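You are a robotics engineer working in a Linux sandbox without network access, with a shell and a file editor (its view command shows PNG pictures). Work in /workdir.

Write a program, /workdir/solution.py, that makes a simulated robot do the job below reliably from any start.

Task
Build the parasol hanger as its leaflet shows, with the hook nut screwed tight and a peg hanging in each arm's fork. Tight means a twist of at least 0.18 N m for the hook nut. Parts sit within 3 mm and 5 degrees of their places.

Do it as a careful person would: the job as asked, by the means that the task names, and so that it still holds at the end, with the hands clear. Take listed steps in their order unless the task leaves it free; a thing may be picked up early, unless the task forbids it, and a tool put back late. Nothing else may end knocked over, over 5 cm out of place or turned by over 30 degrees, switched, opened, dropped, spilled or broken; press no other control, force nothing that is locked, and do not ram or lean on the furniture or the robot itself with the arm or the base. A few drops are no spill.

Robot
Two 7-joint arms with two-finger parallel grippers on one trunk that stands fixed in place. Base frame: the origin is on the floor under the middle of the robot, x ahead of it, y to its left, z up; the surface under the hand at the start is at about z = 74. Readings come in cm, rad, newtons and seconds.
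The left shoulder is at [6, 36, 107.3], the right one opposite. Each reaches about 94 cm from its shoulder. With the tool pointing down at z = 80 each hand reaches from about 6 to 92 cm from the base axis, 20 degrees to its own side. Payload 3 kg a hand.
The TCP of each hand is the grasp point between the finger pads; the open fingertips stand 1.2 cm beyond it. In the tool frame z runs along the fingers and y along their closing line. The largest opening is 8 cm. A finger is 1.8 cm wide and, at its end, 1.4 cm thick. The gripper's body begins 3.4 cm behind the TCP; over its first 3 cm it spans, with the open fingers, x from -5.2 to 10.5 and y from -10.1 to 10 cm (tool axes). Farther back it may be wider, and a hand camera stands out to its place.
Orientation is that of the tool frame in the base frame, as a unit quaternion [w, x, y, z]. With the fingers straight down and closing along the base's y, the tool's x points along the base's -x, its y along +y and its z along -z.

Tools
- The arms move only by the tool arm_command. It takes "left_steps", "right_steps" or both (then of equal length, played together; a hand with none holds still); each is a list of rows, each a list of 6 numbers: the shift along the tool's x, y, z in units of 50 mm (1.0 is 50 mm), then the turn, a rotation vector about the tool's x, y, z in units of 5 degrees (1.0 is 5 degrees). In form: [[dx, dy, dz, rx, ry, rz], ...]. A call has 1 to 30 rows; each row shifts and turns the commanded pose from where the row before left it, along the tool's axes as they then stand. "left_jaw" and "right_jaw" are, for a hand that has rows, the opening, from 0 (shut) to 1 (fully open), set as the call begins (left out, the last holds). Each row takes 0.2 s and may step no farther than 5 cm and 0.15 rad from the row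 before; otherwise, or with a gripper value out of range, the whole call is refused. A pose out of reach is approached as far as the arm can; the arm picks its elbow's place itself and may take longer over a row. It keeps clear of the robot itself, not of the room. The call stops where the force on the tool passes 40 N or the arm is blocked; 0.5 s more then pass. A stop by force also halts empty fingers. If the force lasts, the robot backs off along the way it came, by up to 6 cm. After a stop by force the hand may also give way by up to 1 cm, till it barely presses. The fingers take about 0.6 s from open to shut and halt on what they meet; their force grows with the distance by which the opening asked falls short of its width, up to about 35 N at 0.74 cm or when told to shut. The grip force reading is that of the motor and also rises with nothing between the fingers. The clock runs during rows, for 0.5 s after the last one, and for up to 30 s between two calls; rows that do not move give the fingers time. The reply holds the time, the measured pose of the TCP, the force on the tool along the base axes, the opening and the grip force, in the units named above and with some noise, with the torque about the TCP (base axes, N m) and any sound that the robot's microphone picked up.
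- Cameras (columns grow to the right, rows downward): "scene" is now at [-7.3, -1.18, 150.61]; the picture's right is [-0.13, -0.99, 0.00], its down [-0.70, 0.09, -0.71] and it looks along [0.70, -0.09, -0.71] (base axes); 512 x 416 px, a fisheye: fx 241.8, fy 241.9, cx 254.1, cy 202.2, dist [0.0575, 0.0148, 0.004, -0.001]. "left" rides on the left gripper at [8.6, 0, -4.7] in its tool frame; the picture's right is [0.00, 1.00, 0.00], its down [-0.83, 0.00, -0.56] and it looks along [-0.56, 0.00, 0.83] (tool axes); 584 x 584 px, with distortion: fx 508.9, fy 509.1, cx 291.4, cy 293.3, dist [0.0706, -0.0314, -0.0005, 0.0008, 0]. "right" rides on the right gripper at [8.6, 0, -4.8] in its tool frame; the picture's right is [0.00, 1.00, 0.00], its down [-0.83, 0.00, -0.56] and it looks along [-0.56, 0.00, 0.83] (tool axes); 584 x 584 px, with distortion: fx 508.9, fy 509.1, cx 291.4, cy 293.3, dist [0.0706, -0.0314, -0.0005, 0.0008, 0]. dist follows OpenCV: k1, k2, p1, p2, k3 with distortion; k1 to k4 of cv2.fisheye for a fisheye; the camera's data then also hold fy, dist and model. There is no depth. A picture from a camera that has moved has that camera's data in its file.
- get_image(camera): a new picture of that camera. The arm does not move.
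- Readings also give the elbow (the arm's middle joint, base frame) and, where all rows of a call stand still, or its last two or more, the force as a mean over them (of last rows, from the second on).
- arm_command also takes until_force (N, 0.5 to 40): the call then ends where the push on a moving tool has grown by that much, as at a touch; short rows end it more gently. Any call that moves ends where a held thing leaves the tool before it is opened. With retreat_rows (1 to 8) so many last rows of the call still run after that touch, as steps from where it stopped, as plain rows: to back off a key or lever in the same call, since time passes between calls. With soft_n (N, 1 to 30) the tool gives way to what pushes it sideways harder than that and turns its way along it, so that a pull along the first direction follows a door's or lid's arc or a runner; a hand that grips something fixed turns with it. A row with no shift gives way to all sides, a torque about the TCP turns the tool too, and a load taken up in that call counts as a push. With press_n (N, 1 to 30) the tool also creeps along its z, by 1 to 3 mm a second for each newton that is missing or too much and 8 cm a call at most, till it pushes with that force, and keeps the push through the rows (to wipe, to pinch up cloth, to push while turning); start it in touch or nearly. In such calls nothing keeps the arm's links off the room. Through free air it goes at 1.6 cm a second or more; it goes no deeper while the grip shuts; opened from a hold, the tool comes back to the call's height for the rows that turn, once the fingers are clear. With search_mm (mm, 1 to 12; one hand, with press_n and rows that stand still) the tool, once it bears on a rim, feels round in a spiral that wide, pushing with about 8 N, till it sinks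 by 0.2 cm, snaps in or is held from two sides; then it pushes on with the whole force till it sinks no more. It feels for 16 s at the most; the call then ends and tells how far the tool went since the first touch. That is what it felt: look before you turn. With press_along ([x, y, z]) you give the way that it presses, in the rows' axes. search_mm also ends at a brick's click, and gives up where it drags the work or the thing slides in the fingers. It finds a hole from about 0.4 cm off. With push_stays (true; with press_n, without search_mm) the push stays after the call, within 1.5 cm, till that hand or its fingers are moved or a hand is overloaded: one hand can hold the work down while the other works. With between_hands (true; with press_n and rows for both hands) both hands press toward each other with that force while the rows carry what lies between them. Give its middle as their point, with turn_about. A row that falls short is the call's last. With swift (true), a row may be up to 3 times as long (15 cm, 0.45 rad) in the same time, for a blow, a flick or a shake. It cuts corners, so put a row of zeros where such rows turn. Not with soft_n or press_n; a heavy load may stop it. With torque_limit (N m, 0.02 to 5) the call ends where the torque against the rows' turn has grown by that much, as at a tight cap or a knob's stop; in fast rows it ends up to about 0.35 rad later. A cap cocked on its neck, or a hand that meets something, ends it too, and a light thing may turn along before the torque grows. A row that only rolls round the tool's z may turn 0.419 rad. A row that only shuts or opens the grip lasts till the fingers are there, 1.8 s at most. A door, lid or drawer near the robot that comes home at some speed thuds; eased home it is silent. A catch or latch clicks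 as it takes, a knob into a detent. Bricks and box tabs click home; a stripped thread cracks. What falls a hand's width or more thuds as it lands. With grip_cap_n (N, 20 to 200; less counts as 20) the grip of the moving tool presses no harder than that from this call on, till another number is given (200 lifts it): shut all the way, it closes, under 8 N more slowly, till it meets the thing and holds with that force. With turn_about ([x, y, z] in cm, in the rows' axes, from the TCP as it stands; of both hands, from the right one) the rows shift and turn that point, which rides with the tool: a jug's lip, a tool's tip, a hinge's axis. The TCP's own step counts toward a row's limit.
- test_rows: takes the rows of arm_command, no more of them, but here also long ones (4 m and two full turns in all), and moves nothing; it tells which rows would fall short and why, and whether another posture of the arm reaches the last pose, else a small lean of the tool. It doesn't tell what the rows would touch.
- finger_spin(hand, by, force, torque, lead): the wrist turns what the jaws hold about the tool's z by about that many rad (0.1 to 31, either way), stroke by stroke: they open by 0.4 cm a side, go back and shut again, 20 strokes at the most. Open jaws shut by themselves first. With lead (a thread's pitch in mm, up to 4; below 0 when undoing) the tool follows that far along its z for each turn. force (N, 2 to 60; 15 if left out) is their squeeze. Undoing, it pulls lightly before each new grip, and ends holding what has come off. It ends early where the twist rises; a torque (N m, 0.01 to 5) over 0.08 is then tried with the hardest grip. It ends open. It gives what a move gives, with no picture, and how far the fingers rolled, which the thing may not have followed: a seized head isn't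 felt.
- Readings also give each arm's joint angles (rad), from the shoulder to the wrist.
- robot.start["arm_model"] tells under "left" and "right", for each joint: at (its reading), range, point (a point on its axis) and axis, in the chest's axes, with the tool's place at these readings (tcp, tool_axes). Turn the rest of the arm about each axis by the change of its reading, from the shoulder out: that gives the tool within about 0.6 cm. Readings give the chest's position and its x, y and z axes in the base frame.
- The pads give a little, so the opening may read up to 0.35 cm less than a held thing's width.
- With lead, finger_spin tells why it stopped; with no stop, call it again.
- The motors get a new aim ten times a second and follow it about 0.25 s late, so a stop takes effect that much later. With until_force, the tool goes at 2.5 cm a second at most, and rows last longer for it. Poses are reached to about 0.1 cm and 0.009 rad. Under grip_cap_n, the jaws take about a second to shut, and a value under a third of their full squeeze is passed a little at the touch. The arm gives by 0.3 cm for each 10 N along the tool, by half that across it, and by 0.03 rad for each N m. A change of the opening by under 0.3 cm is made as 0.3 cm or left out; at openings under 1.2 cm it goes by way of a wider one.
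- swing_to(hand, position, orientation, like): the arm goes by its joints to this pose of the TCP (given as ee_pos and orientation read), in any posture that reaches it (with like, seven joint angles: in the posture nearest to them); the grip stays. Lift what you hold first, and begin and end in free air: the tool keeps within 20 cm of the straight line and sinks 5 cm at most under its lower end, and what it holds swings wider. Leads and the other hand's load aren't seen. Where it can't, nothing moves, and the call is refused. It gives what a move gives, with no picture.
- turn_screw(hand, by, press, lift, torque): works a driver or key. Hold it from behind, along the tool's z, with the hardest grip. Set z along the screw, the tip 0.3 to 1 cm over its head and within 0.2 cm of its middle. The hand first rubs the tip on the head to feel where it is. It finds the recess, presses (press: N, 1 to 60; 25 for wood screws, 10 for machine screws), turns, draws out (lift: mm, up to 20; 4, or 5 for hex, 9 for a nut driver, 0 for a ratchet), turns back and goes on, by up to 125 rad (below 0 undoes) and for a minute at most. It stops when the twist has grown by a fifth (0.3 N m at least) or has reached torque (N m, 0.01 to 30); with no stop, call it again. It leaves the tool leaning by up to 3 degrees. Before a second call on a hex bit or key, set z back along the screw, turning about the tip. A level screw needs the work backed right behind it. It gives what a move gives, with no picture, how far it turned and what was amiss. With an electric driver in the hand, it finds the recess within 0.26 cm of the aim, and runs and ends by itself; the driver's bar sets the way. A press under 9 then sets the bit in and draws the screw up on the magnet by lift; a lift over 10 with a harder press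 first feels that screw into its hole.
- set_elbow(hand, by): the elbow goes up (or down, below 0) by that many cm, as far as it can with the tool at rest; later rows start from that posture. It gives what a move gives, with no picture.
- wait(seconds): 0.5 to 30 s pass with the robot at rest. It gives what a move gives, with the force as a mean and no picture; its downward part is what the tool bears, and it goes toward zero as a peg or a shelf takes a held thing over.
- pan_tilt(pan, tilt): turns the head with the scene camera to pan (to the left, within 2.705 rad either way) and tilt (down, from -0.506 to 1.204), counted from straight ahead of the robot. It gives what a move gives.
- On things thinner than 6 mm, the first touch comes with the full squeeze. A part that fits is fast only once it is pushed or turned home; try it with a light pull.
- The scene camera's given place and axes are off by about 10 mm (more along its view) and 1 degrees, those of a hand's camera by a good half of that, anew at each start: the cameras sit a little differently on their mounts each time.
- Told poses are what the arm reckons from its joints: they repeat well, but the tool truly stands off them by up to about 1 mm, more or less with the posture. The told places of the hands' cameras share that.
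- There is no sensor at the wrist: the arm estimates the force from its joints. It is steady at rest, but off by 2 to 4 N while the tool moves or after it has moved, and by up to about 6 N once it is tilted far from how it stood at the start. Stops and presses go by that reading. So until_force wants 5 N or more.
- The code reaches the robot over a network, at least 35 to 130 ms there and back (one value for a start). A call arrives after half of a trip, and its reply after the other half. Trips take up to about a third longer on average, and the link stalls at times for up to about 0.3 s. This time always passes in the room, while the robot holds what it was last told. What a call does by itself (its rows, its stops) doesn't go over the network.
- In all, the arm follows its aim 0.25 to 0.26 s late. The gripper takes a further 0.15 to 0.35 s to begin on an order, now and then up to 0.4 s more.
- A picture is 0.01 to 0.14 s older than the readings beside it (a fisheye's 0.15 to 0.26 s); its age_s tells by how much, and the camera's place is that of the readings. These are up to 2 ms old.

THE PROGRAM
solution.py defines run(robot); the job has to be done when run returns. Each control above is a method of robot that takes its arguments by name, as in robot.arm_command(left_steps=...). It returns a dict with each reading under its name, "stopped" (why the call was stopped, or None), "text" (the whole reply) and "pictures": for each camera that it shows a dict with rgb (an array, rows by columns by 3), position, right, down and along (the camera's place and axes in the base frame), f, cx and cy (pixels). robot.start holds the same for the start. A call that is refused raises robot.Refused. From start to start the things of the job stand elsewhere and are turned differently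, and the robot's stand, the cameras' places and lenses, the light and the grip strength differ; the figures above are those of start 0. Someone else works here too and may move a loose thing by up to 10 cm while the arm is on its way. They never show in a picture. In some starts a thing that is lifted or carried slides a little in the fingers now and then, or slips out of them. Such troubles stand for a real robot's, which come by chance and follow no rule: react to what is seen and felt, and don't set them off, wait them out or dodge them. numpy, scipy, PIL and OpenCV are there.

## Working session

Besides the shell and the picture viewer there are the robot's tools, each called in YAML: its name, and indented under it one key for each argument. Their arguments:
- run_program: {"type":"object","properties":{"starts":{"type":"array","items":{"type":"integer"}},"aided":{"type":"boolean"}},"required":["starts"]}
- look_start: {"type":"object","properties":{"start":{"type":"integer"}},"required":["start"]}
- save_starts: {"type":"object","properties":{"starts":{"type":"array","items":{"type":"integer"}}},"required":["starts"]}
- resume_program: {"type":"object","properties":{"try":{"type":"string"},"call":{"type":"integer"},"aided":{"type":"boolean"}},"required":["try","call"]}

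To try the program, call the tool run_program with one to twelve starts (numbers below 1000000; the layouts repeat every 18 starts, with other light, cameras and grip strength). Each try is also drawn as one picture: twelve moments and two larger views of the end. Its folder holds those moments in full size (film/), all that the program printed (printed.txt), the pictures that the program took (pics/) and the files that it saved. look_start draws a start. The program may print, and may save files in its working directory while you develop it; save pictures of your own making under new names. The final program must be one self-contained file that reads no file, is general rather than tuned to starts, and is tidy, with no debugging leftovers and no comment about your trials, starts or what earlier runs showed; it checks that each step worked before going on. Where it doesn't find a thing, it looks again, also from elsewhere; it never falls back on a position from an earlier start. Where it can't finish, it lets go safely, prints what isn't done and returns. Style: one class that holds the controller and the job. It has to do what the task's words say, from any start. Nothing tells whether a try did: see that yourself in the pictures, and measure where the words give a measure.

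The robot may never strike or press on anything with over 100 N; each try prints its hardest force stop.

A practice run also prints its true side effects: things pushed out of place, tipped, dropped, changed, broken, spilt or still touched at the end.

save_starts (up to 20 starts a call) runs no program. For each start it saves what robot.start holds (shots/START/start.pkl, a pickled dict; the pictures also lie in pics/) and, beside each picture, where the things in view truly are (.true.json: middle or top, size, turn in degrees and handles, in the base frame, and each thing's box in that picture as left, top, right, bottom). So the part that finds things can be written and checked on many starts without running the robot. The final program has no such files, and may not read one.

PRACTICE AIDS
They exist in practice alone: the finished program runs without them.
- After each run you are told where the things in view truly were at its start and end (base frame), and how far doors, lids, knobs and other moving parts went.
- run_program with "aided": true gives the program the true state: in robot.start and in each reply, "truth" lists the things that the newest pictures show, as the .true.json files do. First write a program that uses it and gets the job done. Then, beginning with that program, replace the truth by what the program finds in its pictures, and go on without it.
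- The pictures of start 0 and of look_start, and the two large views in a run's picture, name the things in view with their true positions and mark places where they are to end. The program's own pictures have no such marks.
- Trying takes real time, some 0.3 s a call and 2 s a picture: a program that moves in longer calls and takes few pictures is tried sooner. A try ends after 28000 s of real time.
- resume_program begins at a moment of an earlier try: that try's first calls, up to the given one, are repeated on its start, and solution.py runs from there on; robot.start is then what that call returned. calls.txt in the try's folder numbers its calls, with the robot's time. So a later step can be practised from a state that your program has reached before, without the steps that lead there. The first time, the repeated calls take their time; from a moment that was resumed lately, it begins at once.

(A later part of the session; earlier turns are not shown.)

```bash
cd /workdir; cat src/00_head.py src/10_solids.py src/20_parts.py src/30_vision.py
```

```text
"""Builds the parasol hanger: post, hub, eight arms, locking disc, hook nut and eight pegs.

Lengths are in cm and poses are 4 x 4 matrices in the base frame unless said otherwise. Parts are
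located by fitting their models to the edges in the hand cameras' pictures, and every move is
checked against a model of what stands on the table.
"""
from itertools import product
from types import SimpleNamespace as Record

import cv2
import numpy as np
from scipy.optimize import least_squares
from scipy.spatial import ConvexHull, cKDTree
from scipy.spatial.transform import Rotation

X, Y, Z = np.eye(3)
inv = np.linalg.inv
norm = np.linalg.norm


# ---------------------------------------------------------------- geometry

def shift(x=0.0, y=0.0, z=0.0):
    pose = np.eye(4)
    pose[:3, 3] = x, y, z
    return pose


def twist(rotvec, about=(0, 0, 0)):
    """The turn by a rotation vector (rad) about a point."""
    pose = np.eye(4)
    pose[:3, :3] = cv2.Rodrigues(np.asarray(rotvec, float))[0]
    pose[:3, 3] = about - pose[:3, :3] @ about
    return pose


def turn(axis, degrees, about=(0, 0, 0)):
    return twist(np.radians(degrees) * np.asarray(axis, float), about)


def frame(origin, axes):
    pose = shift(*origin)
    left, _, right = np.linalg.svd(np.asarray(axes, float))
    pose[:3, :3] = left @ right
    return pose


def apply(pose, points):
    return np.asarray(points, float) @ pose[:3, :3].T + pose[:3, 3]


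def unit(vectors):
    return vectors / np.maximum(norm(vectors, axis=-1, keepdims=True), 1e-12)


def rotvec_of(pose):
    return Rotation.from_matrix(pose[:3, :3]).as_rotvec()


def angle_between(a, b):
    return np.degrees(np.arccos(np.clip(unit(a) @ unit(b), -1, 1)))


def heading(vector):
    return np.degrees(np.arctan2(vector[1], vector[0]))


def blend(a, b, share):
    """The pose that lies that share of the straight way from a to b."""
    pose = a @ twist(share * rotvec_of(inv(a) @ b))
    pose[:3, 3] = a[:3, 3] + share * (b[:3, 3] - a[:3, 3])
    return pose


def apart(a, b):
    """Distance (cm) and angle (degrees) between two poses."""
    return norm(a[:3, 3] - b[:3, 3]), np.degrees(norm(rotvec_of(inv(a) @ b)))


# ---------------------------------------------------------------- solid models

def box(xs, ys, zs):
    return np.array(list(product(xs, ys, zs)), float)


def lathe(*rings, sides=48):
    """A convex body of revolution about z from (radius, height) pairs."""
    angles = np.arange(sides) * 2 * np.pi / sides
    return np.array([(r * np.cos(a), r * np.sin(a), z) for r, z in rings for a in angles])


def square(*rings):
    """A convex body of square section from (half width, height) pairs."""
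    return np.vstack([box((-r, r), (-r, r), (z,)) for r, z in rings])


def mirrored(piece, axis):
    return [piece, piece * (1 - 2 * axis)]


def rod(a, b, radius):
    a, b = np.array(a, float), np.array(b, float)
    along = unit(b - a)
    return apply(frame(a, np.column_stack([np.cross(Y, along), Y, along])),
                 lathe((radius, 0), (radius, norm(b - a)), sides=20))


def solid(pieces, mouths=(), tint=None):
    """A model made of convex pieces, with points along its edges and over its skin.

    A mouth is the outline of an opening in a face, given with that face's normal.
    """
    planes, edges, skin = [], [], []
    for piece in pieces:
        hull = ConvexHull(piece)
        face = np.argmax(hull.equations[:, :3] @ hull.equations[:, :3].T > 1 - 1e-7, axis=1)
        planes.append(hull.equations[np.unique(face)])
        for i, (corners, neighbours) in enumerate(zip(hull.simplices, hull.neighbors)):
            for k, j in enumerate(neighbours):
                if i < j and face[i] != face[j]:
                    edges.append((*piece[np.delete(corners, k)], *hull.equations[[i, j], :3]))
            a, b, c = piece[corners]
            steps = int(max(norm(b - a), norm(c - a), norm(c - b)) / 0.5) + 1
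            u, v = np.mgrid[:steps + 1, :steps + 1].reshape(2, -1, 1) / steps
            skin.append((a + u * (b - a) + v * (c - a))[(u + v)[:, 0] <= 1 + 1e-9])
    model = Record(planes=np.vstack(planes), first=np.cumsum([0] + [len(p) for p in planes[:-1]]),
                   pieces=pieces, corners=np.vstack(pieces), tint=tint)
    samples = []
    for a, b, n1, n2 in edges + [(a, b, normal, unit(ring.mean(0) - (a + b) / 2))
                                 for ring, normal in mouths for a, b in zip(ring, np.roll(ring, 1, 0))]:
        count = int(norm(b - a) / 0.06) + 1
        points = a + (np.arange(count)[:, None] + 0.5) / count * (b - a)
        samples.append(np.hstack([points, np.tile(np.r_[unit(b - a), n1, n2], (count, 1))]))
    samples = np.vstack(samples)
    point, n1, n2 = samples[:, :3], samples[:, 6:9], samples[:, 9:]
    keep = np.ones(len(point), bool)
    for a, b in ((n1, n2), (n2, n1)):
        outward = unit(b - a * np.sum(a * b, axis=1, keepdims=True))
        keep &= depth_in(model, point + 0.02 * outward - 0.002 * a) < 0
    keep |= np.any([cKDTree(ring).query(point)[0] < norm(ring[0] - ring[1]) for ring, _ in mouths], axis=0) & (
        np.arange(len(point)) >= sum(int(norm(e[1] - e[0]) / 0.06) + 1 for e in edges))
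    order = np.random.default_rng(0).permutation(np.flatnonzero(keep))
    model.point, model.tangent, model.n1, model.n2 = np.split(samples[order], 4, axis=1)
    model.sharp = np.sum(model.n1 * model.n2, axis=1) < 0.85
    skin = np.vstack(skin)
    skin = skin[np.argsort(-norm(skin - skin.mean(0), axis=1))]
    model.skin = skin[np.unique(np.floor(skin / 0.5), axis=0, return_index=True)[1]]
    model.middle = (model.corners.min(0) + model.corners.max(0)) / 2
    model.radius = norm(model.corners - model.middle, axis=1).max()
    return model


def depth_in(model, points):
    """How deep points lie in a model; below 0 they are at least that far outside it."""
    heights = points @ model.planes[:, :3].T + model.planes[:, 3]
    return -np.maximum.reduceat(heights, model.first, axis=1).min(axis=1)


def first_hit(model, eye, points):
    """The share of the way from the eye to each point at which the model is met, or infinity."""
    slope = (points - eye) @ model.planes[:, :3].T
    slope[np.abs(slope) < 1e-12] = 1e-12
    share = -(model.planes[:, :3] @ eye + model.planes[:, 3]) / slope
    enter = np.maximum.reduceat(np.where(slope < 0, share, 0), model.first, axis=1)
    leave = np.minimum.reduceat(np.where(slope > 0, share, np.inf), model.first, axis=1)
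    return np.where(enter < leave - 1e-5, enter, np.inf).min(axis=1)


# ---------------------------------------------------------------- the parts

def around(piece, count):
    return [apply(turn(Z, 360 * k / count), piece) for k in range(count)]


def foot_model():
    wall = [(s * x, x, z) for s in (1, -1) for x, z in ((1.43, 0.84), (1.43, 4.98), (0.92, 4.98), (0.72, 4.78), (0.72, 0.84))]
    return solid([lathe((8, 0), (7.8, 0.84), (1.5, 1.1), sides=96)] + around(np.array(wall), 4))


def post_model():
    return solid([lathe((1.6, 13.3), (1.6, 13.8)), square((0.55, 0), (0.7, 0.15), (0.7, 13.4)),
                  square((0.7, 13.7), (0.7, 15.95), (0.5, 16.15)), lathe((0.4, 16), (0.4, 18.1), (0.32, 18.2), sides=24)])


def hub_model():
    slant, corner = np.tan(np.pi / 8), 1 / np.cos(np.pi / 8)
    half_tooth = np.array([point for inner, gap, z in ((2.05, 0.32, 0.36), (2.05, 0.32, 2.2), (2.185, 0.455, 2.4))
                           for point in ((inner, gap, z), (inner, inner * slant, z), (2.71, gap, z), (2.71, 2.71 * slant, z))])
    core = apply(turn(Z, 22.5), lathe((1.43 * corner, 0.36), (1.43 * corner, 2.2), (1.295 * corner, 2.4), sides=8))
    hole = np.vstack(around(np.array([(0.728, 0.728, 2.4)]), 4))
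    return solid([lathe((2.94, 0), (2.94, 0.36)), core] + around(half_tooth, 8) + around(half_tooth * (1, -1, 1), 8),
                 [(hole, Z), (hole * (1, 1, 0), -Z)])


def arm_model():
    web = np.vstack([box((0.475, 9.45), (-0.3, 0.3), (0.04,)), box((0.475, 11.28), (-0.3, 0.3), (2,)),
                     box((11.28,), (-0.3, 0.3), (1.52,))])
    tip = np.vstack([box((13.47,), (0.3, 0.79), (1.52, 2)), box((14.17,), (0.54, 0.79), (1.78, 2.26))])
    return solid([web, box((0, 0.575), (-0.517, 0.517), (0.08, 2)), box((11.28, 12.37), (-0.79, 0.79), (1.52, 2))]
                 + mirrored(box((12.27, 13.47), (0.3, 0.79), (1.52, 2)), Y) + mirrored(tip, Y), tint="blue")


def disc_model():
    return solid([lathe((2.9, 0), (2.9, 0.88), sides=64)],
                 [(lathe((0.45, 0.88), sides=24), Z), (lathe((0.45, 0), sides=24), -Z)])


def nut_model():
    hook = [(0, 0, 1.9), (0, 0, 3.16)] + [(-1.58 * np.cos(a), 0, 5.14 + 1.58 * np.sin(a))
                                          for a in np.radians(np.linspace(-47, 190, 11))]
    return solid([lathe((1.5, 0), (1.5, 1.48), (1.27, 2))] + [rod(a, b, 0.33) for a, b in zip(hook, hook[1:])],
                 [(lathe((0.43, 0), sides=24), -Z)], tint="blue")


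def peg_model():
    leg = np.vstack([box((0.05, 0.74), (-0.6, 0.6), (2.2,)), box((0.7, 1.05), (-0.6, 0.6), (4.7,))])
    return solid([lathe((0.75, 6.35), (0.75, 7.4), (0.58, 7.6), sides=24), lathe((0.24, 2.2), (0.24, 6.45), sides=16),
                  box((-0.74, 0.74), (-0.6, 0.6), (0, 2.3))] + mirrored(leg, X), tint="pink")


def leaflet_model():
    return solid([np.vstack([box((0, 19.3), (-21, 21), (0,)), box((14.5,), (-21, 21), (26.5,))])])


# ---------------------------------------------------------------- pictures

PAD_CORNER = (1.31, 0.78, 0.665)    # the outer corner of a pad's dark side face, from the TCP of the shut hand


def make_view(picture, camera, hidden=()):
    """A picture ready for measuring; camera is its pose and hidden lists (model, pose) before it."""
    rgb = cv2.GaussianBlur(picture["rgb"].astype(np.float32), (0, 0), 0.7)
    red, green, blue = cv2.split(rgb)
    total = red + green + blue + 30
    grain = np.median(np.abs(green - cv2.GaussianBlur(green, (0, 0), 1.5))[::3, ::3])
    tints = {"blue": np.clip((np.minimum(blue, 1.4 * green) - red) / total / 0.1 - 0.3, 0, 1),
             "pink": np.clip((red + blue - 2 * green) / total / 0.1 - 0.9, 0, 1) * (red > blue)}
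    tints["pale"] = (np.clip(1.3 - (red - blue) / total / 0.16, 0, 1) * np.clip(total / 40 - 3.2, 0, 1)
                     * (1 - tints["blue"]) * (1 - tints["pink"]))
    return Record(rgb=rgb, tints=tints, faint=1.2 + 5 * grain, camera=camera, hidden=list(hidden),
                  lens=np.array([[picture["f"], 0, picture["cx"]], [0, picture["fy"], picture["cy"]], [0, 0, 1]]),
                  dist=np.asarray(picture["dist"], float), size=np.array(rgb.shape[1::-1]))


def project(view, points):
    """The pixels of points and their depths along the view."""
    local = apply(inv(view.camera), points)
    x, y = np.clip(local[:, :2] / np.maximum(local[:, 2:], 1e-3), -1.2, 1.2).T
    k1, k2, p1, p2, k3 = view.dist
    r2 = x * x + y * y
    gain = 1 + r2 * (k1 + r2 * (k2 + r2 * k3))
    bent = np.column_stack([x * gain + 2 * p1 * x * y + p2 * (r2 + 2 * x * x),
                            y * gain + 2 * p2 * x * y + p1 * (r2 + 2 * y * y)])
    return bent * view.lens.diagonal()[:2] + view.lens[:2, 2], local[:, 2]


def sight_lines(view, pixels):
    """The directions of pixels in the camera's own axes, scaled to a depth of 1."""
    flat = cv2.undistortPoints(np.asarray(pixels, float).reshape(-1, 1, 2), view.lens, view.dist)[:, 0]
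    return np.column_stack([flat, np.ones(len(flat))])


def on_plane(view, pixels, height):
    """Where the sight lines through pixels meet the level plane at that height."""
    rays = sight_lines(view, pixels) @ view.camera[:3, :3].T
    return view.camera[:3, 3] + rays * (height - view.camera[2, 3]) / np.minimum(rays[:, 2:], -1e-3)


def in_picture(view, pixels, depths, border=4):
    return (depths > 1) & np.all((pixels > border) & (pixels < view.size - 1 - border), axis=1)


def pick_values(image, pixels):
    flat = np.asarray(pixels, np.float32).reshape(len(pixels), -1, 2)
    values = cv2.remap(image, flat[..., 0], flat[..., 1], cv2.INTER_LINEAR, borderMode=cv2.BORDER_REPLICATE)
    return values.reshape(np.shape(pixels)[:-1] + image.shape[2:])


def unhidden(view, points, others=()):
    """Which points no finger and none of the other (model, pose) pairs hides from the camera."""
    free = np.ones(len(points), bool)
    eye = view.camera[:3, 3]
    for model, pose in [(m, view.camera @ p) for m, p in view.hidden] + list(others):
        back = inv(pose)
        way, middle = unit(points - eye), apply(pose, model.middle) - eye
        near = np.flatnonzero(free & (norm(np.cross(way, middle), axis=1) < model.radius))
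        if len(near):
            free[near] = first_hit(model, apply(back, eye), apply(back, points[near])) > 0.998
    return free


def outline(view, model, pose, others=(), spacing=3.0):
    """The points on a model's edges that a view shows, or None if there are hardly any."""
    eye = apply(inv(pose), view.camera[:3, 3])
    sight = unit(eye - model.point)
    face1, face2 = np.sum(sight * model.n1, axis=1), np.sum(sight * model.n2, axis=1)
    index = np.flatnonzero((face1 * face2 < 0) | (model.sharp & (face1 > 0) & (face2 > 0)))
    points = apply(pose, model.point[index])
    pixels, depths = project(view, points)
    along = project(view, apply(pose, model.point[index] + 0.01 * model.tangent[index]))[0] - pixels
    keep = np.flatnonzero(in_picture(view, pixels, depths) & (norm(along, axis=1) * depths > 1.0))
    keep = keep[first_hit(model, eye, model.point[index[keep]]) > 0.998]
    cells = np.floor(pixels[keep] / spacing) @ (1, 4096)
    keep = keep[np.unique(cells, return_index=True)[1]]
    keep = keep[unhidden(view, points[keep], others)]
    if len(keep) < 6:
        return None
    index, pixels, depths = index[keep], pixels[keep], depths[keep]
    normal = unit(along[keep] @ [[0, 1], [-1, 0]])
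    bulge = project(view, apply(pose, model.point[index] + 0.01 * (model.n1 + model.n2)[index]))[0] - pixels
    normal *= np.where(np.sum(bulge * normal, axis=1) < 0, -1, 1)[:, None]
    beside = points[keep] + (normal @ view.camera[:3, :2].T) * depths[:, None] * 3 / view.lens[0, 0]
    rim = np.isinf(first_hit(model, eye, apply(inv(pose), beside)))
    return Record(point=model.point[index], pixel=pixels, normal=normal, rim=rim)


def edge_peaks(view, line, reach, tint):
    """Offsets along each outline point's normal at which the picture has an edge, and their merits."""
    steps = np.arange(-reach - 2, reach + 2.1, 0.5)
    grid = line.pixel[:, None] + steps[:, None] * line.normal[:, None]
    side = line.normal[:, None] @ [[0, 1], [-1, 0]]
    strips = np.stack([pick_values(view.rgb, grid + k * side) for k in (-2, -0.7, 0.7, 2)])
    slopes = strips[:, :, 2:] - strips[:, :, :-2]
    mean = slopes.mean(axis=0)
    strength = norm(mean, axis=-1)
    before, here, after = strength[:, 2:-4], strength[:, 3:-3], strength[:, 4:-2]
    offsets = steps[4:-4] + 0.25 * np.clip((after - before) / np.maximum(2 * here - before - after, 1e-6), -1, 1)
    aligned = np.clip(1.5 - 1.5 * norm(slopes - mean, axis=-1).mean(axis=0)[:, 3:-3] / (here + 1e-6), 0, 1)
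    merit = ((here >= before) & (here > after)) * aligned * here ** 2 / (here ** 2 + (2 * view.faint) ** 2)
    if tint:
        colour = pick_values(view.tints[tint], grid)
        inside, outside = colour[:, :-8], colour[:, 8:]
        merit *= 0.05 + 0.95 * np.where(line.rim[:, None], inside * (1 - 0.7 * outside), np.maximum(inside, outside))
    return offsets, merit


def fit(views, model, guess, spread, others=(), reach=10, axes=None, pivot=None, spacing=3.0):
    """Lays a model onto the edges in views.

    spread holds how far the guess may be off: three shifts (cm) of the pivot and three turns
    (degrees), along axes (the base's if left out). Returns the pose, the share of the outline that
    the pictures support, the number of outline points and the covariance in the terms of spread.
    """
    axes = np.eye(3) if axes is None else axes[:3, :3]
    centre = apply(guess, model.middle if pivot is None else pivot)
    prior = np.diag(1 / np.r_[spread[:3], np.radians(spread[3:])] ** 2)
    state, pose, normal_matrix = np.zeros(6), guess, prior
    widths = [w for w in (24, 14, 8, 4.5) if w < reach] + [2.5, 1.5]
    for width in [reach] + widths + [None]:
        seen = []
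        for view in views:
            line = outline(view, model, pose, others, spacing * (1 if (width or 0) < 5 else 1.7))
            if line is not None:
                seen.append((view, line, *edge_peaks(view, line, max(width or 0, 2.5), model.tint)))
        if not seen:
            return Record(pose=guess, support=0.0, count=0, covariance=inv(prior), shares=[])
        if width is None:
            break
        for _ in range(4):
            normal_matrix, gradient = prior.copy(), -prior @ state
            for view, line, offsets, merit in seen:
                points = apply(pose, line.point)
                pixels, depths = project(view, points)
                at = np.sum((pixels - line.pixel) * line.normal, axis=1)[:, None]
                chance = merit * np.exp(-0.5 * ((offsets - at) / (0.45 * width)) ** 2)
                total = chance.sum(axis=1)
                error = np.sum(chance * (offsets - at), axis=1) / (total + 1e-9)
                weight = total / (total + 0.25) / max(1.0, 0.35 * width) ** 2 * min(1, 80 / len(total))
                flat = apply(inv(view.camera), points)[:, :2] / depths[:, None]
                pull = np.column_stack([line.normal, -np.sum(line.normal * flat, axis=1)])
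                pull = pull @ view.camera[:3, :3].T * (view.lens[0, 0] / depths[:, None])
                jacobian = np.hstack([pull @ axes, np.cross(points - centre - axes @ state[:3], pull) @ axes])
                normal_matrix += jacobian.T @ (weight[:, None] * jacobian)
                gradient += jacobian.T @ (weight * error)
            state += np.linalg.solve(normal_matrix, gradient)
            pose = shift(*(axes @ state[:3])) @ twist(axes @ state[3:], centre) @ guess
    hits = [(merit * (np.abs(offsets) < 1.1)).max(axis=1) for _, _, offsets, merit in seen]
    return Record(pose=pose, support=np.concatenate(hits).mean(), count=sum(map(len, hits)),
                  covariance=inv(normal_matrix), shares=[h.mean() for h in hits])



def finger_model(width):
    """The two fingers as the hand's camera sees them, in the tool's frame."""
    y = width / 2
    return solid(mirrored(np.vstack([box((-1.35, 1.35), (y, y + 1.3), (0.7,)), box((-1.35, 1.35), (y, y + 1.4), (-0.7,)),
                                     box((-0.9, 0.9), (y, y + 1.3), (1.1,))]), Y)
                 + mirrored(np.vstack([box((-1.35, 1.35), (y, y + 1.4), (-0.7,)), box((-1.35, 1.35), (y, y + 3), (-3.4,))]), Y))


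def pad_offset(view, width):
    """Where the finger pads seem to be, for a view whose camera is given in the tool's frame."""
    x, y, z = PAD_CORNER
    model = solid(mirrored(box((x - 0.3, x), (width / 2, width / 2 + y), (z - 1.41, z)), Y))
    keep = np.all(np.abs(model.point + (0, 0, 2)) > (x - 0.01, width / 2 + 0.25, z + 0.75), axis=1)
    for name in ("point", "tangent", "n1", "n2", "sharp"):
        setattr(model, name, getattr(model, name)[keep])
    grey = np.log(cv2.GaussianBlur(view.rgb.sum(axis=2), (0, 0), 2) + 30)
    offsets = np.mgrid[-1.8:1.81:0.1, -1.8:1.81:0.1, -3:3.01:0.2].reshape(3, -1).T @ view.camera[:3, :3].T
    contrast = np.zeros(len(offsets))
    for point, outward in zip(model.point[:24], unit((model.n1 + model.n2) * (0, 1, 1))):
        outside, inside = (pick_values(grey, project(view, point + step * outward + offsets)[0].reshape(37, -1, 2))
                           for step in (0.12, -0.12))
        contrast += np.clip(outside - inside, -1, 0.7).ravel()
    return fit([view], model, shift(*offsets[contrast.argmax()]), (0.3, 0.3, 0.3, 0.01, 0.01, 0.01), reach=8)
```

```bash
cd /workdir; cat src/35_search.py src/38_kinds.py src/40_limbs.py src/45_room.py
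```

```text
# ---------------------------------------------------------------- finding things on the table

CELL = 0.3
GROUND = np.moveaxis(np.mgrid[20:106:CELL, -70:70:CELL], 0, -1)    # the part of the table within the arms' reach


def rest(model, tilt, step=15, period=360, mark=None):
    """A way to lie on the table, with the mark that shows it from above at each heading."""
    mark = [apply(tilt, piece) for piece in mark or model.pieces]
    low, high = np.vstack(mark).min(axis=0), np.vstack(mark).max(axis=0)
    middle, floor = (low + high) / 2, apply(tilt, model.corners)[:, 2].min()
    half = int((norm(high[:2] - low[:2]) / 2 + 2) / CELL)
    headings, stencils = np.arange(0, period, step), []
    for angle in headings:
        blank = np.ones((2 * half + 1,) * 2, np.uint8)
        for piece in mark:
            cells = apply(turn(Z, angle), piece - middle)[:, 1::-1] / CELL + half
            cv2.fillConvexPoly(blank, cv2.convexHull(np.int32(16 * cells)), 0, shift=4)
        away = cv2.distanceTransform(blank, cv2.DIST_L2, 3) * CELL
        inside, halo = away == 0, (away > 0.55) & (away < 1.6)
        stencils.append(np.float32(inside / inside.sum() - halo / halo.sum()))
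    return Record(pose=shift(-middle[0], -middle[1], -floor) @ tilt, height=middle[2] - floor,
                  headings=headings, stencils=stencils)


def plan_view(views, images, weights, height):
    """The weighted mean of images, one for each view, as seen from above on a level plane."""
    points = np.column_stack([GROUND.reshape(-1, 2), np.full(GROUND.size // 2, height)])
    total, sum_of_weights = np.zeros(GROUND.shape[:2], np.float32), 1e-3
    for view, image, weight in zip(views, images, weights):
        pixels, depths = project(view, points)
        seen = in_picture(view, pixels, depths).reshape(total.shape)
        pixels = pixels.reshape(GROUND.shape)
        weight = seen * pick_values(weight, pixels / 4)
        total += weight * pick_values(cv2.GaussianBlur(image, (0, 0), 1), pixels)
        sum_of_weights = sum_of_weights + weight
    nearby = cv2.GaussianBlur(total, (0, 0), 10) / cv2.GaussianBlur(sum_of_weights, (0, 0), 10)
    return (total + 0.1 * nearby) / (sum_of_weights + 0.1), sum_of_weights > 0.5


def open_ground(view, table, others):
    """A quarter-size mask of where a view shows neither the fingers nor those other things."""
    pixels = np.mgrid[:view.size[0]:4, :view.size[1]:4].T
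    free = unhidden(view, on_plane(view, pixels.reshape(-1, 2), table), others).reshape(pixels.shape[:2])
    return cv2.erode(np.float32(free), np.ones((3, 3)))


def best_views(views, point, count):
    """The views that have a point nearest to their middle."""
    offsets = [angle_between(point - view.camera[:3, 3], view.camera[:3, 2]) for view in views]
    return [views[i] for i in np.argsort(offsets)[:count] if offsets[i] < 40]


def search(views, kind, rests, count, table, known):
    """The poses of up to count things of a kind that rest in those ways, besides the known things."""
    others = [(thing.kind.model, thing.pose) for thing in known]
    alike = [pair for pair, thing in zip(others, known) if kind.colour in (thing.kind.colour, "pale") or thing.kind.name == "leaflet"]
    masks = [open_ground(view, table, alike) for view in views]
    tries, scores = [], []
    for way in rests:
        colour, seen = plan_view(views, [view.tints[kind.colour] for view in views], masks, table + way.height)
        tries += [(way, angle) for angle in way.headings]
        scores += [seen * cv2.filter2D(colour, -1, stencil, borderType=cv2.BORDER_REPLICATE) for stencil in way.stencils]
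    scores = np.array(scores)
    peaks, found = scores.max(axis=0), []
    for _ in range(2 * count + 8):
        cell = np.unravel_index(peaks.argmax(), peaks.shape)
        sure = [result.peak for result in found if result.support > 1.3 * kind.proof]
        if peaks[cell] < (0.75 * min(sure) if len(sure) >= count else 0.12):
            break
        near = tuple(slice(max(c - 8, 0), c + 9) for c in cell)
        local, spots = scores[:, near[0], near[1]].reshape(len(tries), -1), GROUND[near].reshape(-1, 2)
        best, guesses = local.max(axis=1), []
        for i in np.argsort(-best):
            way, angle = tries[i]
            rivals = [(a, score) for w, a, score, _ in guesses if w is way]
            if best[i] > 0.4 * peaks[cell] and all(abs(a - angle) > 14 and best[i] > 0.75 * score for a, score in rivals):
                guesses.append((way, angle, best[i], shift(*spots[local[i].argmax()], table) @ turn(Z, angle) @ way.pose))
        chosen = best_views(views, np.r_[GROUND[cell], table + guesses[0][0].height], 4)
        rough = [fit(chosen[:2], kind.model, guess, kind.spread, others, spacing=5) for *_, guess in guesses]
        rough.sort(key=lambda result: -result.support)
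        result = max((fit(chosen, kind.model, result.pose, kind.spread, others, reach=6) for result in rough[:3]),
                     key=lambda result: result.support)
        taken = np.r_[GROUND[cell], table][None]
        if result.support > kind.proof and result.count > 40:
            taken = np.vstack([taken, apply(result.pose, kind.model.skin)])
            if all(overlap(kind.model, result.pose, earlier.pose) < 0.25 for earlier in found):
                result.peak = peaks[cell]
                found.append(result)
                others.append((kind.model, result.pose))
        peaks[cKDTree(taken[:, :2]).query(GROUND, distance_upper_bound=2)[0] < 2] = 0
    return [result.pose for result in sorted(found, key=lambda result: -result.support)[:count]]


def find_leaflet(views, model, table):
    """The leaflet's pose, from the long pale edge on which it stands, or None."""
    masks = [open_ground(view, table, ()) for view in views]
    pale = plan_view(views, [view.tints["pale"] for view in views], masks, table)[0]
    best, guess = 0.3, None
    for angle in range(-40, 41, 4):
        depth, across = np.moveaxis(np.mgrid[-80:81, -80:81].T.swapaxes(0, 1) * CELL @ turn(Z, angle)[:2, :2], -1, 0)
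        sheet = (depth > 0) & (depth < 4) & (np.abs(across) < 21)
        border = (depth > -3) & (depth < 4) & (np.abs(across) < 25) & ~sheet
        score = cv2.filter2D(pale, -1, np.float32(sheet / sheet.sum() - border / border.sum()), borderType=cv2.BORDER_CONSTANT)
        if score.max() > best:
            best, guess = score.max(), shift(*GROUND.reshape(-1, 2)[score.argmax()], table) @ turn(Z, angle)
    return guess if guess is None else fit(views, model, guess, (1, 1, 0.02, 0.02, 0.02, 3), reach=14, spacing=6).pose


def overlap(model, pose, other):
    """The share of a model's skin at one pose that lies on or in the same model at another."""
    return np.mean(depth_in(model, apply(inv(other) @ pose, model.skin[::3])) > -0.3)


# ---------------------------------------------------------------- what is known of each kind of thing

LEANS = (0, -12, 12, 24, 36)    # degrees about the closing line; above 0 the camera rises
SKEWS = list(product((0, -15, 15, -30, 30), (0, -8, 8, -15, 15, -22, 22)))


def level(step, period=360):
    return [turn(Z, angle)[:3, 0] for angle in range(0, period, step)]


def grips(tips, approach, closings, width, leans=LEANS, cost=0.0):
    """Ways to hold a part, as tool poses in its frame; tips is where the fingertips end.

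    entry is the pose in which the fingers shut, and pose the one in which they then hold the part.
    """
    result = []
    for closing, lean in product(closings, leans):
        sin, cos = np.sin(np.radians(abs(lean))), np.cos(np.radians(lean))
        dip = max(0.9 * sin + 1.2 * cos, 1.35 * sin + 0.7 * cos)
        pose = frame(tips, np.column_stack([np.cross(closing, approach), closing, approach])) @ shift(z=-dip) @ turn(Y, lean)
        result.append(Record(pose=pose, entry=pose, width=width, opening=min(width + 1.8, 8), cost=cost + (lean / 20) ** 2))
    return result


def carrying_grips(thing, table, skews=((0, 0),)):
    """Ways to lift a thing by its handles from above, however it lies.

    A skew is a yaw and a roll (degrees) of the closing line off the handle's own. The fingers then
    turn the thing as they shut, which lets the wide hand into tight places.
    """
    up, result = thing.pose[2, :3], []
    for point, closings, width, deepest in thing.kind.handles:
        closings = np.vstack([closings, np.negative(closings)])
        slopes = np.abs(closings @ up)
        for closing, (yaw, roll) in product(closings[slopes < min(slopes.min() + 0.02, 0.4)], skews):
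            line = apply(turn(up, yaw) @ turn(unit(np.cross(up, closing)), roll), closing)
            nearest = closings[(closings @ line).argmax()]
            mismatch = angle_between(line, nearest)
            opening = min(width + 1.6 + mismatch / 20, 8)
            depth = min(deepest, apply(thing.pose, point)[2] - table - 0.2 - (opening / 2 + 1.4) * abs(line @ up))
            approach = unit(line * (line @ up) - up)
            for grip in grips(point + depth * approach, approach, [line], width, (0, 12, 24, 36, 48), 0.5 + mismatch / 5):
                grip.pose = turn(unit(np.cross(line, nearest)), mismatch, point) @ grip.entry
                grip.opening = opening
                if depth > 0.1 and hand_room(apply(inv(grip.entry), thing.kind.model.skin), opening) > 0:
                    result.append(grip)
    return result


def make_kinds():
    """For each kind: its model, how it lies, how it is held, and its seats in the parent part.

    A seat's way lists the offsets from it through which the part comes, the last being the one
    at which the camera measures the part against its parent.
    """
    def kind(name, count, model, rests, lean=2, proof=0.42, fallen=(), **more):
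        return name, Record(name=name, count=count, model=model, colour=model.tint or "pale", proof=proof,
                            rests=[rest(model, *way) for way in rests], fallen=[rest(model, *way) for way in fallen],
                            spread=(1, 1, 0.5, lean, lean, 10), **more)

    def turned(seat, step):
        return [seat @ turn(Z, angle) for angle in range(0, 360, step)]

    def above(*heights):
        return [shift(z=height) for height in heights]

    upright = np.eye(4)
    post, peg, nut = post_model(), peg_model(), nut_model()
    return dict([
        kind("leaflet", 1, leaflet_model(), []),
        kind("foot", 1, foot_model(), [(upright, 15, 90, [lathe((8, 0.9))])], 0.3),
        kind("arm", 8, arm_model(), [(turn(X, roll), 6) for roll in (0, 94, -94, 180)], 6, 0.36,
             grips=grips((4, 0, 0.95), -Z, [Y], 0.6) + grips((6, 0, 0.95), -Z, [Y], 0.6, cost=1),
             handles=[((x, 0, 1.45), [Y], 0.6, 0.5) for x in (2.2, 4.5, 7, 9.3)]
             + [((0.3, 0, 1.45), [Y], 1.03, 0.5), ((12, 0, 1.85), [Y], 1.58, 0.9)]
             + [((x, 0, 1.02), [Z], 1.96, 1) for x in (2, 5.5, 8.6)],
             twins=[], parent="hub", way=above(2.35, 3.4),
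             seats=[[turn(Z, angle) @ shift(1.45, 0, 0.32)] for angle in range(0, 360, 45)]),
        kind("nut", 1, nut, [(turn(X, 99.3) @ turn(Z, -8),), (turn(X, 99.3) @ turn(Z, 188),), (upright, 30, 360, nut.pieces[:1])], 6,
             grips=grips((0, 0, 4.8), -Z, [Y, -Y], 0.66, [0]),
             handles=[((0, 0, 0.85), level(3, 180), 3.0, 1), ((0, 0, 6), [Y], 0.66, 1.2)]
             + [((0, 0, 5.14), [turn(Y, angle)[:3, 0]], 3.8, 1) for angle in range(-45, 46, 15)],
             twins=[turn(Z, 180)], parent="disc", way=above(1.5, 4), seats=[turned(shift(z=0.88), 30)]),
        kind("peg", 8, peg, [(upright, 30, 180, peg.pieces[:1])], 3, 0.3, [(turn(X, 90),), (turn(Y, 86),)],
             grips=grips((0, 0, 6.5), -Z, level(30), 1.5, (0, 20, 40, 55)),
             handles=[((0, 0, 1.3), [X], 1.48, 1), ((0, 0, 1.3), [Y], 1.2, 1)],
             twins=[turn(Z, angle) for angle in (45, 90, 135)], parent="arm",
             way=[shift(z=0.65), shift(2.3, 0, 0.65), shift(3.3, 0, 4)], seats=[turned(shift(12.72, 0, -4.35), 180)]),
        kind("disc", 1, disc_model(), [(upright, 1, 1)], proof=0.5,
             grips=grips((0, 0, 0.2), -Z, level(30), 5.8), handles=[((0, 0, 0.44), level(10, 180), 5.8, 0.3)],
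             twins=[], parent="hub", way=above(2.35, 5.5), seats=[turned(shift(z=2.4), 45)]),
        kind("hub", 1, hub_model(), [(upright, 15, 90, [lathe((2.8, 2))]), (turn(X, 180), 15, 90, [lathe((2.9, 0))])],
             grips=grips((0, 0, 0.55), -Z, level(45), 5.42), handles=[((0, 0, 1.3), level(45, 180), 5.65, 0.7)],
             twins=[turn(Z, 45)], parent="post", way=above(4.8, 7.5), seats=[turned(shift(z=13.8), 90)]),
        kind("post", 1, post, [(upright, 30, 90, post.pieces[:1])], 1, fallen=[(turn(X, 86), 6)],
             grips=grips((0, 0, 13.95), -Z, level(90), 1.4), handles=[((0, 0, 7), [X, Y], 1.4, 1)],
             twins=[turn(Z, 45)], parent="foot", way=above(4.35, 6), seats=[turned(shift(z=1), 90)]),
    ])


# ---------------------------------------------------------------- the robot's arms

STRAIGHT_ELBOW = 0.5    # rad: the elbow's reading when the arm is stretched out


def make_limb(model, chest):
    """An arm's joints in the base frame, from the robot's description of them."""
    axes = unit(np.array(model["axis"]) @ chest[:3, :3].T)
    low, high = np.transpose(model["range"])
    low[3] = max(low[3], STRAIGHT_ELBOW)
    return Record(at=np.array(model["at"]), low=low, high=high, axes=axes, points=apply(chest, model["point"]),
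                  skews=np.cross(np.eye(3), axes[:, None]),
                  tool=chest @ frame(model["tcp"], np.transpose(model["tool_axes"])))


def forward(limb, joints):
    """Tool poses, joint places and joint axes for rows of joint angles."""
    angle = (np.atleast_2d(joints) - limb.at)[..., None, None]
    turns = np.eye(3) + np.sin(angle) * limb.skews + (1 - np.cos(angle)) * (limb.skews @ limb.skews)
    steps = np.tile(np.eye(4), turns.shape[:2] + (1, 1))
    steps[..., :3, :3] = turns
    steps[..., :3, 3] = limb.points - np.einsum("nkij,kj->nki", turns, limb.points)
    for k in range(1, 7):
        steps[:, k] = steps[:, k - 1] @ steps[:, k]
    points = np.einsum("nkij,kj->nki", steps[..., :3, :3], limb.points) + steps[..., :3, 3]
    return steps[:, 6] @ limb.tool, points, np.einsum("nkij,kj->nki", steps[..., :3, :3], limb.axes)


def strain(limb, joints):
    """How awkward postures are, and the slope of that: joints near their stops, an elbow swung out."""
    room_low, room_high = joints - limb.low, limb.high - joints
    near_low, near_high = np.maximum(0.5 - room_low, 0), np.maximum(0.5 - room_high, 0)
    swung = joints * (0, 0, 0.5, 0, 0.15, 0, 0)
    return np.sum(8 * (near_low ** 2 + near_high ** 2) + swung * joints, axis=-1), 16 * (near_high - near_low) + 2 * swung


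def solve_joints(limb, tools, seeds, rounds=40):
    """Joint angles that reach the tool poses from the seeds, and whether they do."""
    joints = np.array(seeds, float)
    for left in range(rounds, -1, -1):
        now, points, axes = forward(limb, joints)
        error = np.hstack([(tools[:, :3, 3] - now[:, :3, 3]) / 40,
                           Rotation.from_matrix(tools[:, :3, :3] @ now[:, :3, :3].swapaxes(1, 2)).as_rotvec()])
        if not left:
            return joints, norm(error, axis=1) < 0.002
        effects = np.concatenate([np.cross(axes, now[:, None, :3, 3] - points) / 40, axes], axis=2)
        jacobian = effects.swapaxes(1, 2)
        effects = effects * np.clip(np.minimum(joints - limb.low, limb.high - joints) / 0.4, 0, 1)[..., None] ** 2
        ease = np.clip(-0.12 * strain(limb, joints)[1], -0.1, 0.1) * (left > 6)
        wanted = error[..., None] - jacobian @ ease[..., None]
        step = ease + (effects @ np.linalg.solve(jacobian @ effects + 0.0005 * np.eye(6), wanted))[..., 0]
        step /= np.maximum(np.abs(step).max(axis=1, keepdims=True) / 0.5, 1)
        joints = np.clip(joints + step, limb.low + 0.08, limb.high - 0.08)


def postures(limb, tools):
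    """The least awkward elbow-up posture for each tool pose and its strain, infinite out of reach."""
    tools = np.asarray(tools)
    seeds = np.tile((0.0, 0.4, 0.0, 1.6, 0.0, 1.1, 0.0), (3, len(tools), 1))
    wrists = tools[:, :3, 3] - 20 * tools[:, :3, 2] - limb.points[0]
    seeds[..., 0] = np.arctan2(wrists[:, 1], wrists[:, 0]) * limb.axes[0, 2]
    seeds[..., 6] = limb.low[6] + np.array([[0.15], [0.5], [0.85]]) * (limb.high - limb.low)[6]
    joints, reached = solve_joints(limb, np.tile(tools, (3, 1, 1)), seeds.reshape(-1, 7))
    cost = np.where(reached, strain(limb, joints)[0], np.inf).reshape(3, -1)
    return joints.reshape(3, -1, 7)[cost.argmin(axis=0), np.arange(len(tools))], cost.min(axis=0)


# ---------------------------------------------------------------- keeping clear

BODY = np.array([((-2.1, -10.2, -6.4), (2.1, 10.2, -3.4)), ((-3.2, -10.4, -11), (3.2, 10.4, -6.4)),
                 ((-3.2, -8.7, -14.5), (3.2, 8.7, -11)), ((-5.2, -1.6, -8), (0, 1.6, -4.3)),
                 ((7, -1.7, -7.5), (10.6, 1.7, -3.4)), ((2, -1.3, -10), (8, 1.3, -5.5)), ((-4.2, -4.2, -29), (4.2, 4.2, -10.5))])
FINGER = np.array([((-0.9, 0, 0.7), (0.9, 1.4, 1.2)), ((-1.35, 0, -0.7), (1.35, 1.45, 0.7)),
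                   ((-1.35, 0, -3.4), (1.35, 2.6, -0.7))])
FOREARM = np.array([(0, 0, 5.5), (0, 8, 5.5), (0.2, 8, 4.5), (0.4, 7, 5), (0.6, 3, 6.5), (0.8, 0, 6.5), (1, 0, 7)])
HOLDER_HEIGHT = 3.6    # the tallest of the parts' holders, which are seen only as edges on the table


def fill(boxes, step):
    return np.vstack([box(*(np.linspace(low, high, int((high - low) / step) + 2) for low, high in limits.T)) for limits in boxes])


BODY_POINTS, FINGER_POINTS = fill(BODY, 1.5), fill(FINGER, 0.5)


def finger_points(opening):
    return np.vstack(mirrored(FINGER_POINTS + (0, opening / 2, 0), Y))


def hand_points(opening):
    return np.vstack([BODY_POINTS, finger_points(opening)])


def distance_to(boxes, points):
    outside = np.maximum(np.maximum(boxes[:, 0] - points[:, None], points[:, None] - boxes[:, 1]), 0)
    return np.sqrt(np.einsum("nki,nki->nk", outside, outside).min(initial=1e4))


def hand_room(points, opening):
    """The room to spare between a hand and points in its tool frame; below 0 they are too near."""
    beside = np.column_stack([points[:, 0], np.abs(points[:, 1]) - opening / 2, points[:, 2]])
    return min(distance_to(BODY, points) - 0.35, 3 * distance_to(FINGER, beside[points[:, 2] > -6]) - 0.75)


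def cells_under(points):
    return tuple(np.clip(np.int32((points[:, :2] - GROUND[0, 0]) / CELL + 0.5), 0, np.array(GROUND.shape[:2]) - 1).T)


def distance_map(points):
    """For each cell of the table, how far it is from the nearest cell under one of the points."""
    free = np.ones(GROUND.shape[:2], np.uint8)
    free[cells_under(points)] = 0
    return cv2.distanceTransform(free, cv2.DIST_L2, 3) * CELL


def tool_room(scene, tool, opening):
    """The room to spare round a hand."""
    if apply(tool, finger_points(opening))[:, 2].min() < scene.table - 0.15:
        return -1.0
    body = apply(tool, BODY_POINTS)
    room = np.min(body[:, 2] - HOLDER_HEIGHT * (scene.bare[cells_under(body)] < 0.7)) - scene.table - 0.4
    if room < 0:
        return room
    near = scene.tree.data[scene.tree.query_ball_point(apply(tool, (0, 0, -11)), 21, return_sorted=False)]
    near = apply(inv(tool), near)
    return min(2 * room, hand_room(near[np.all(np.abs(near[:, :2] - (2.5, 0)) < (11.5, 13.5), axis=1)], opening), 3)


def limb_room(scene, limb, joints):
    """The room to spare round the forearm, a row of balls, for rows of joint angles."""
    _, points, axes = forward(limb, joints)
    wrist, elbow, side = points[:, 5, None], points[:, 3, None], axes[:, 5, None]
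    centres = wrist + FOREARM[:, :1] * (elbow - wrist) + FOREARM[:, 1:2] * side
    gaps = np.minimum(scene.tree.query(centres, distance_upper_bound=12)[0], centres[..., 2] - scene.table - HOLDER_HEIGHT)
    return np.min(gaps - FOREARM[:, 2], axis=1) - 0.8


def way_costs(scene, limb, ways, openings):
    """What it costs an arm to follow each way, a list of tool poses: infinite if it cannot."""
    ways = np.asarray(ways)
    joints, costs = postures(limb, ways[:, 0])
    least = np.full(len(ways), np.inf)
    for k in range(ways.shape[1]):
        open_ways = np.flatnonzero(np.isfinite(costs))
        if not len(open_ways):
            break
        joints[open_ways], reached = solve_joints(limb, ways[open_ways, k], joints[open_ways], 14 if k else 0)
        room = np.minimum([tool_room(scene, ways[i, k], openings[i]) for i in open_ways], limb_room(scene, limb, joints[open_ways]))
        least[open_ways] = np.minimum(least[open_ways], room)
        costs[open_ways[~reached | (room <= 0)]] = np.inf
    return costs + 1.5 * np.maximum(1.8 - least, 0) ** 2


def backed_off(poses):
    """A way with two more poses, by which the hand comes to its far end."""
    return poses + [poses[-1] @ shift(z=-6), poses[-1] @ shift(z=-12)]


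def swing_room(scene, limb, first, last, opening, load):
    """The least room to spare while the joints go straight from first to last with a load of points."""
    joints = np.linspace(first, last, int(np.abs(last - first).max() / 0.07) + 3)
    tools = forward(limb, joints)[0]
    carried = np.vstack([apply(tool, load) for tool in tools])
    room = min(limb_room(scene, limb, joints).min(), scene.tree.query(carried, distance_upper_bound=9)[0].min() - 0.5,
               carried[:, 2].min() - scene.table - HOLDER_HEIGHT + 0.5)
    for tool in tools:
        if room > 2:
            room = min(room, tool_room(scene, tool, opening))
    return room


def covered(thing, others):
    """Whether another thing lies on this one."""
    skin = apply(thing.pose, thing.kind.model.skin)
    tree = cKDTree(skin[:, :2])
    for other in others:
        points = apply(other.pose, other.kind.model.skin)
        pairs = tree.sparse_distance_matrix(cKDTree(points[:, :2]), 0.3, output_type="ndarray")
        if len(pairs) > 20 and 0.3 < np.mean(points[pairs["j"], 2] - skin[pairs["i"], 2]) < 6:
            return True
    return False


def bare_ground(views, table, known):
    """For each cell of the table, how far it is from edges that no known thing accounts for."""
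    edges = []
    for view in views:
        shade = cv2.GaussianBlur(np.log(view.rgb + 10), (0, 0), 1.2)
        edges.append(np.hypot(cv2.Sobel(shade, -1, 1, 0), cv2.Sobel(shade, -1, 0, 1)).max(axis=2))
    others = [(thing.kind.model, thing.pose) for thing in known]
    masks = [cv2.erode(open_ground(view, table, others), np.ones((3, 3))) for view in views]
    busy = plan_view(views, edges, masks, table)[0]
    seen = plan_view(views, edges, [open_ground(view, table, ()) for view in views], table)[1]
    return cv2.distanceTransform(np.uint8(seen & (busy < 0.25)), cv2.DIST_L2, 3) * CELL
```

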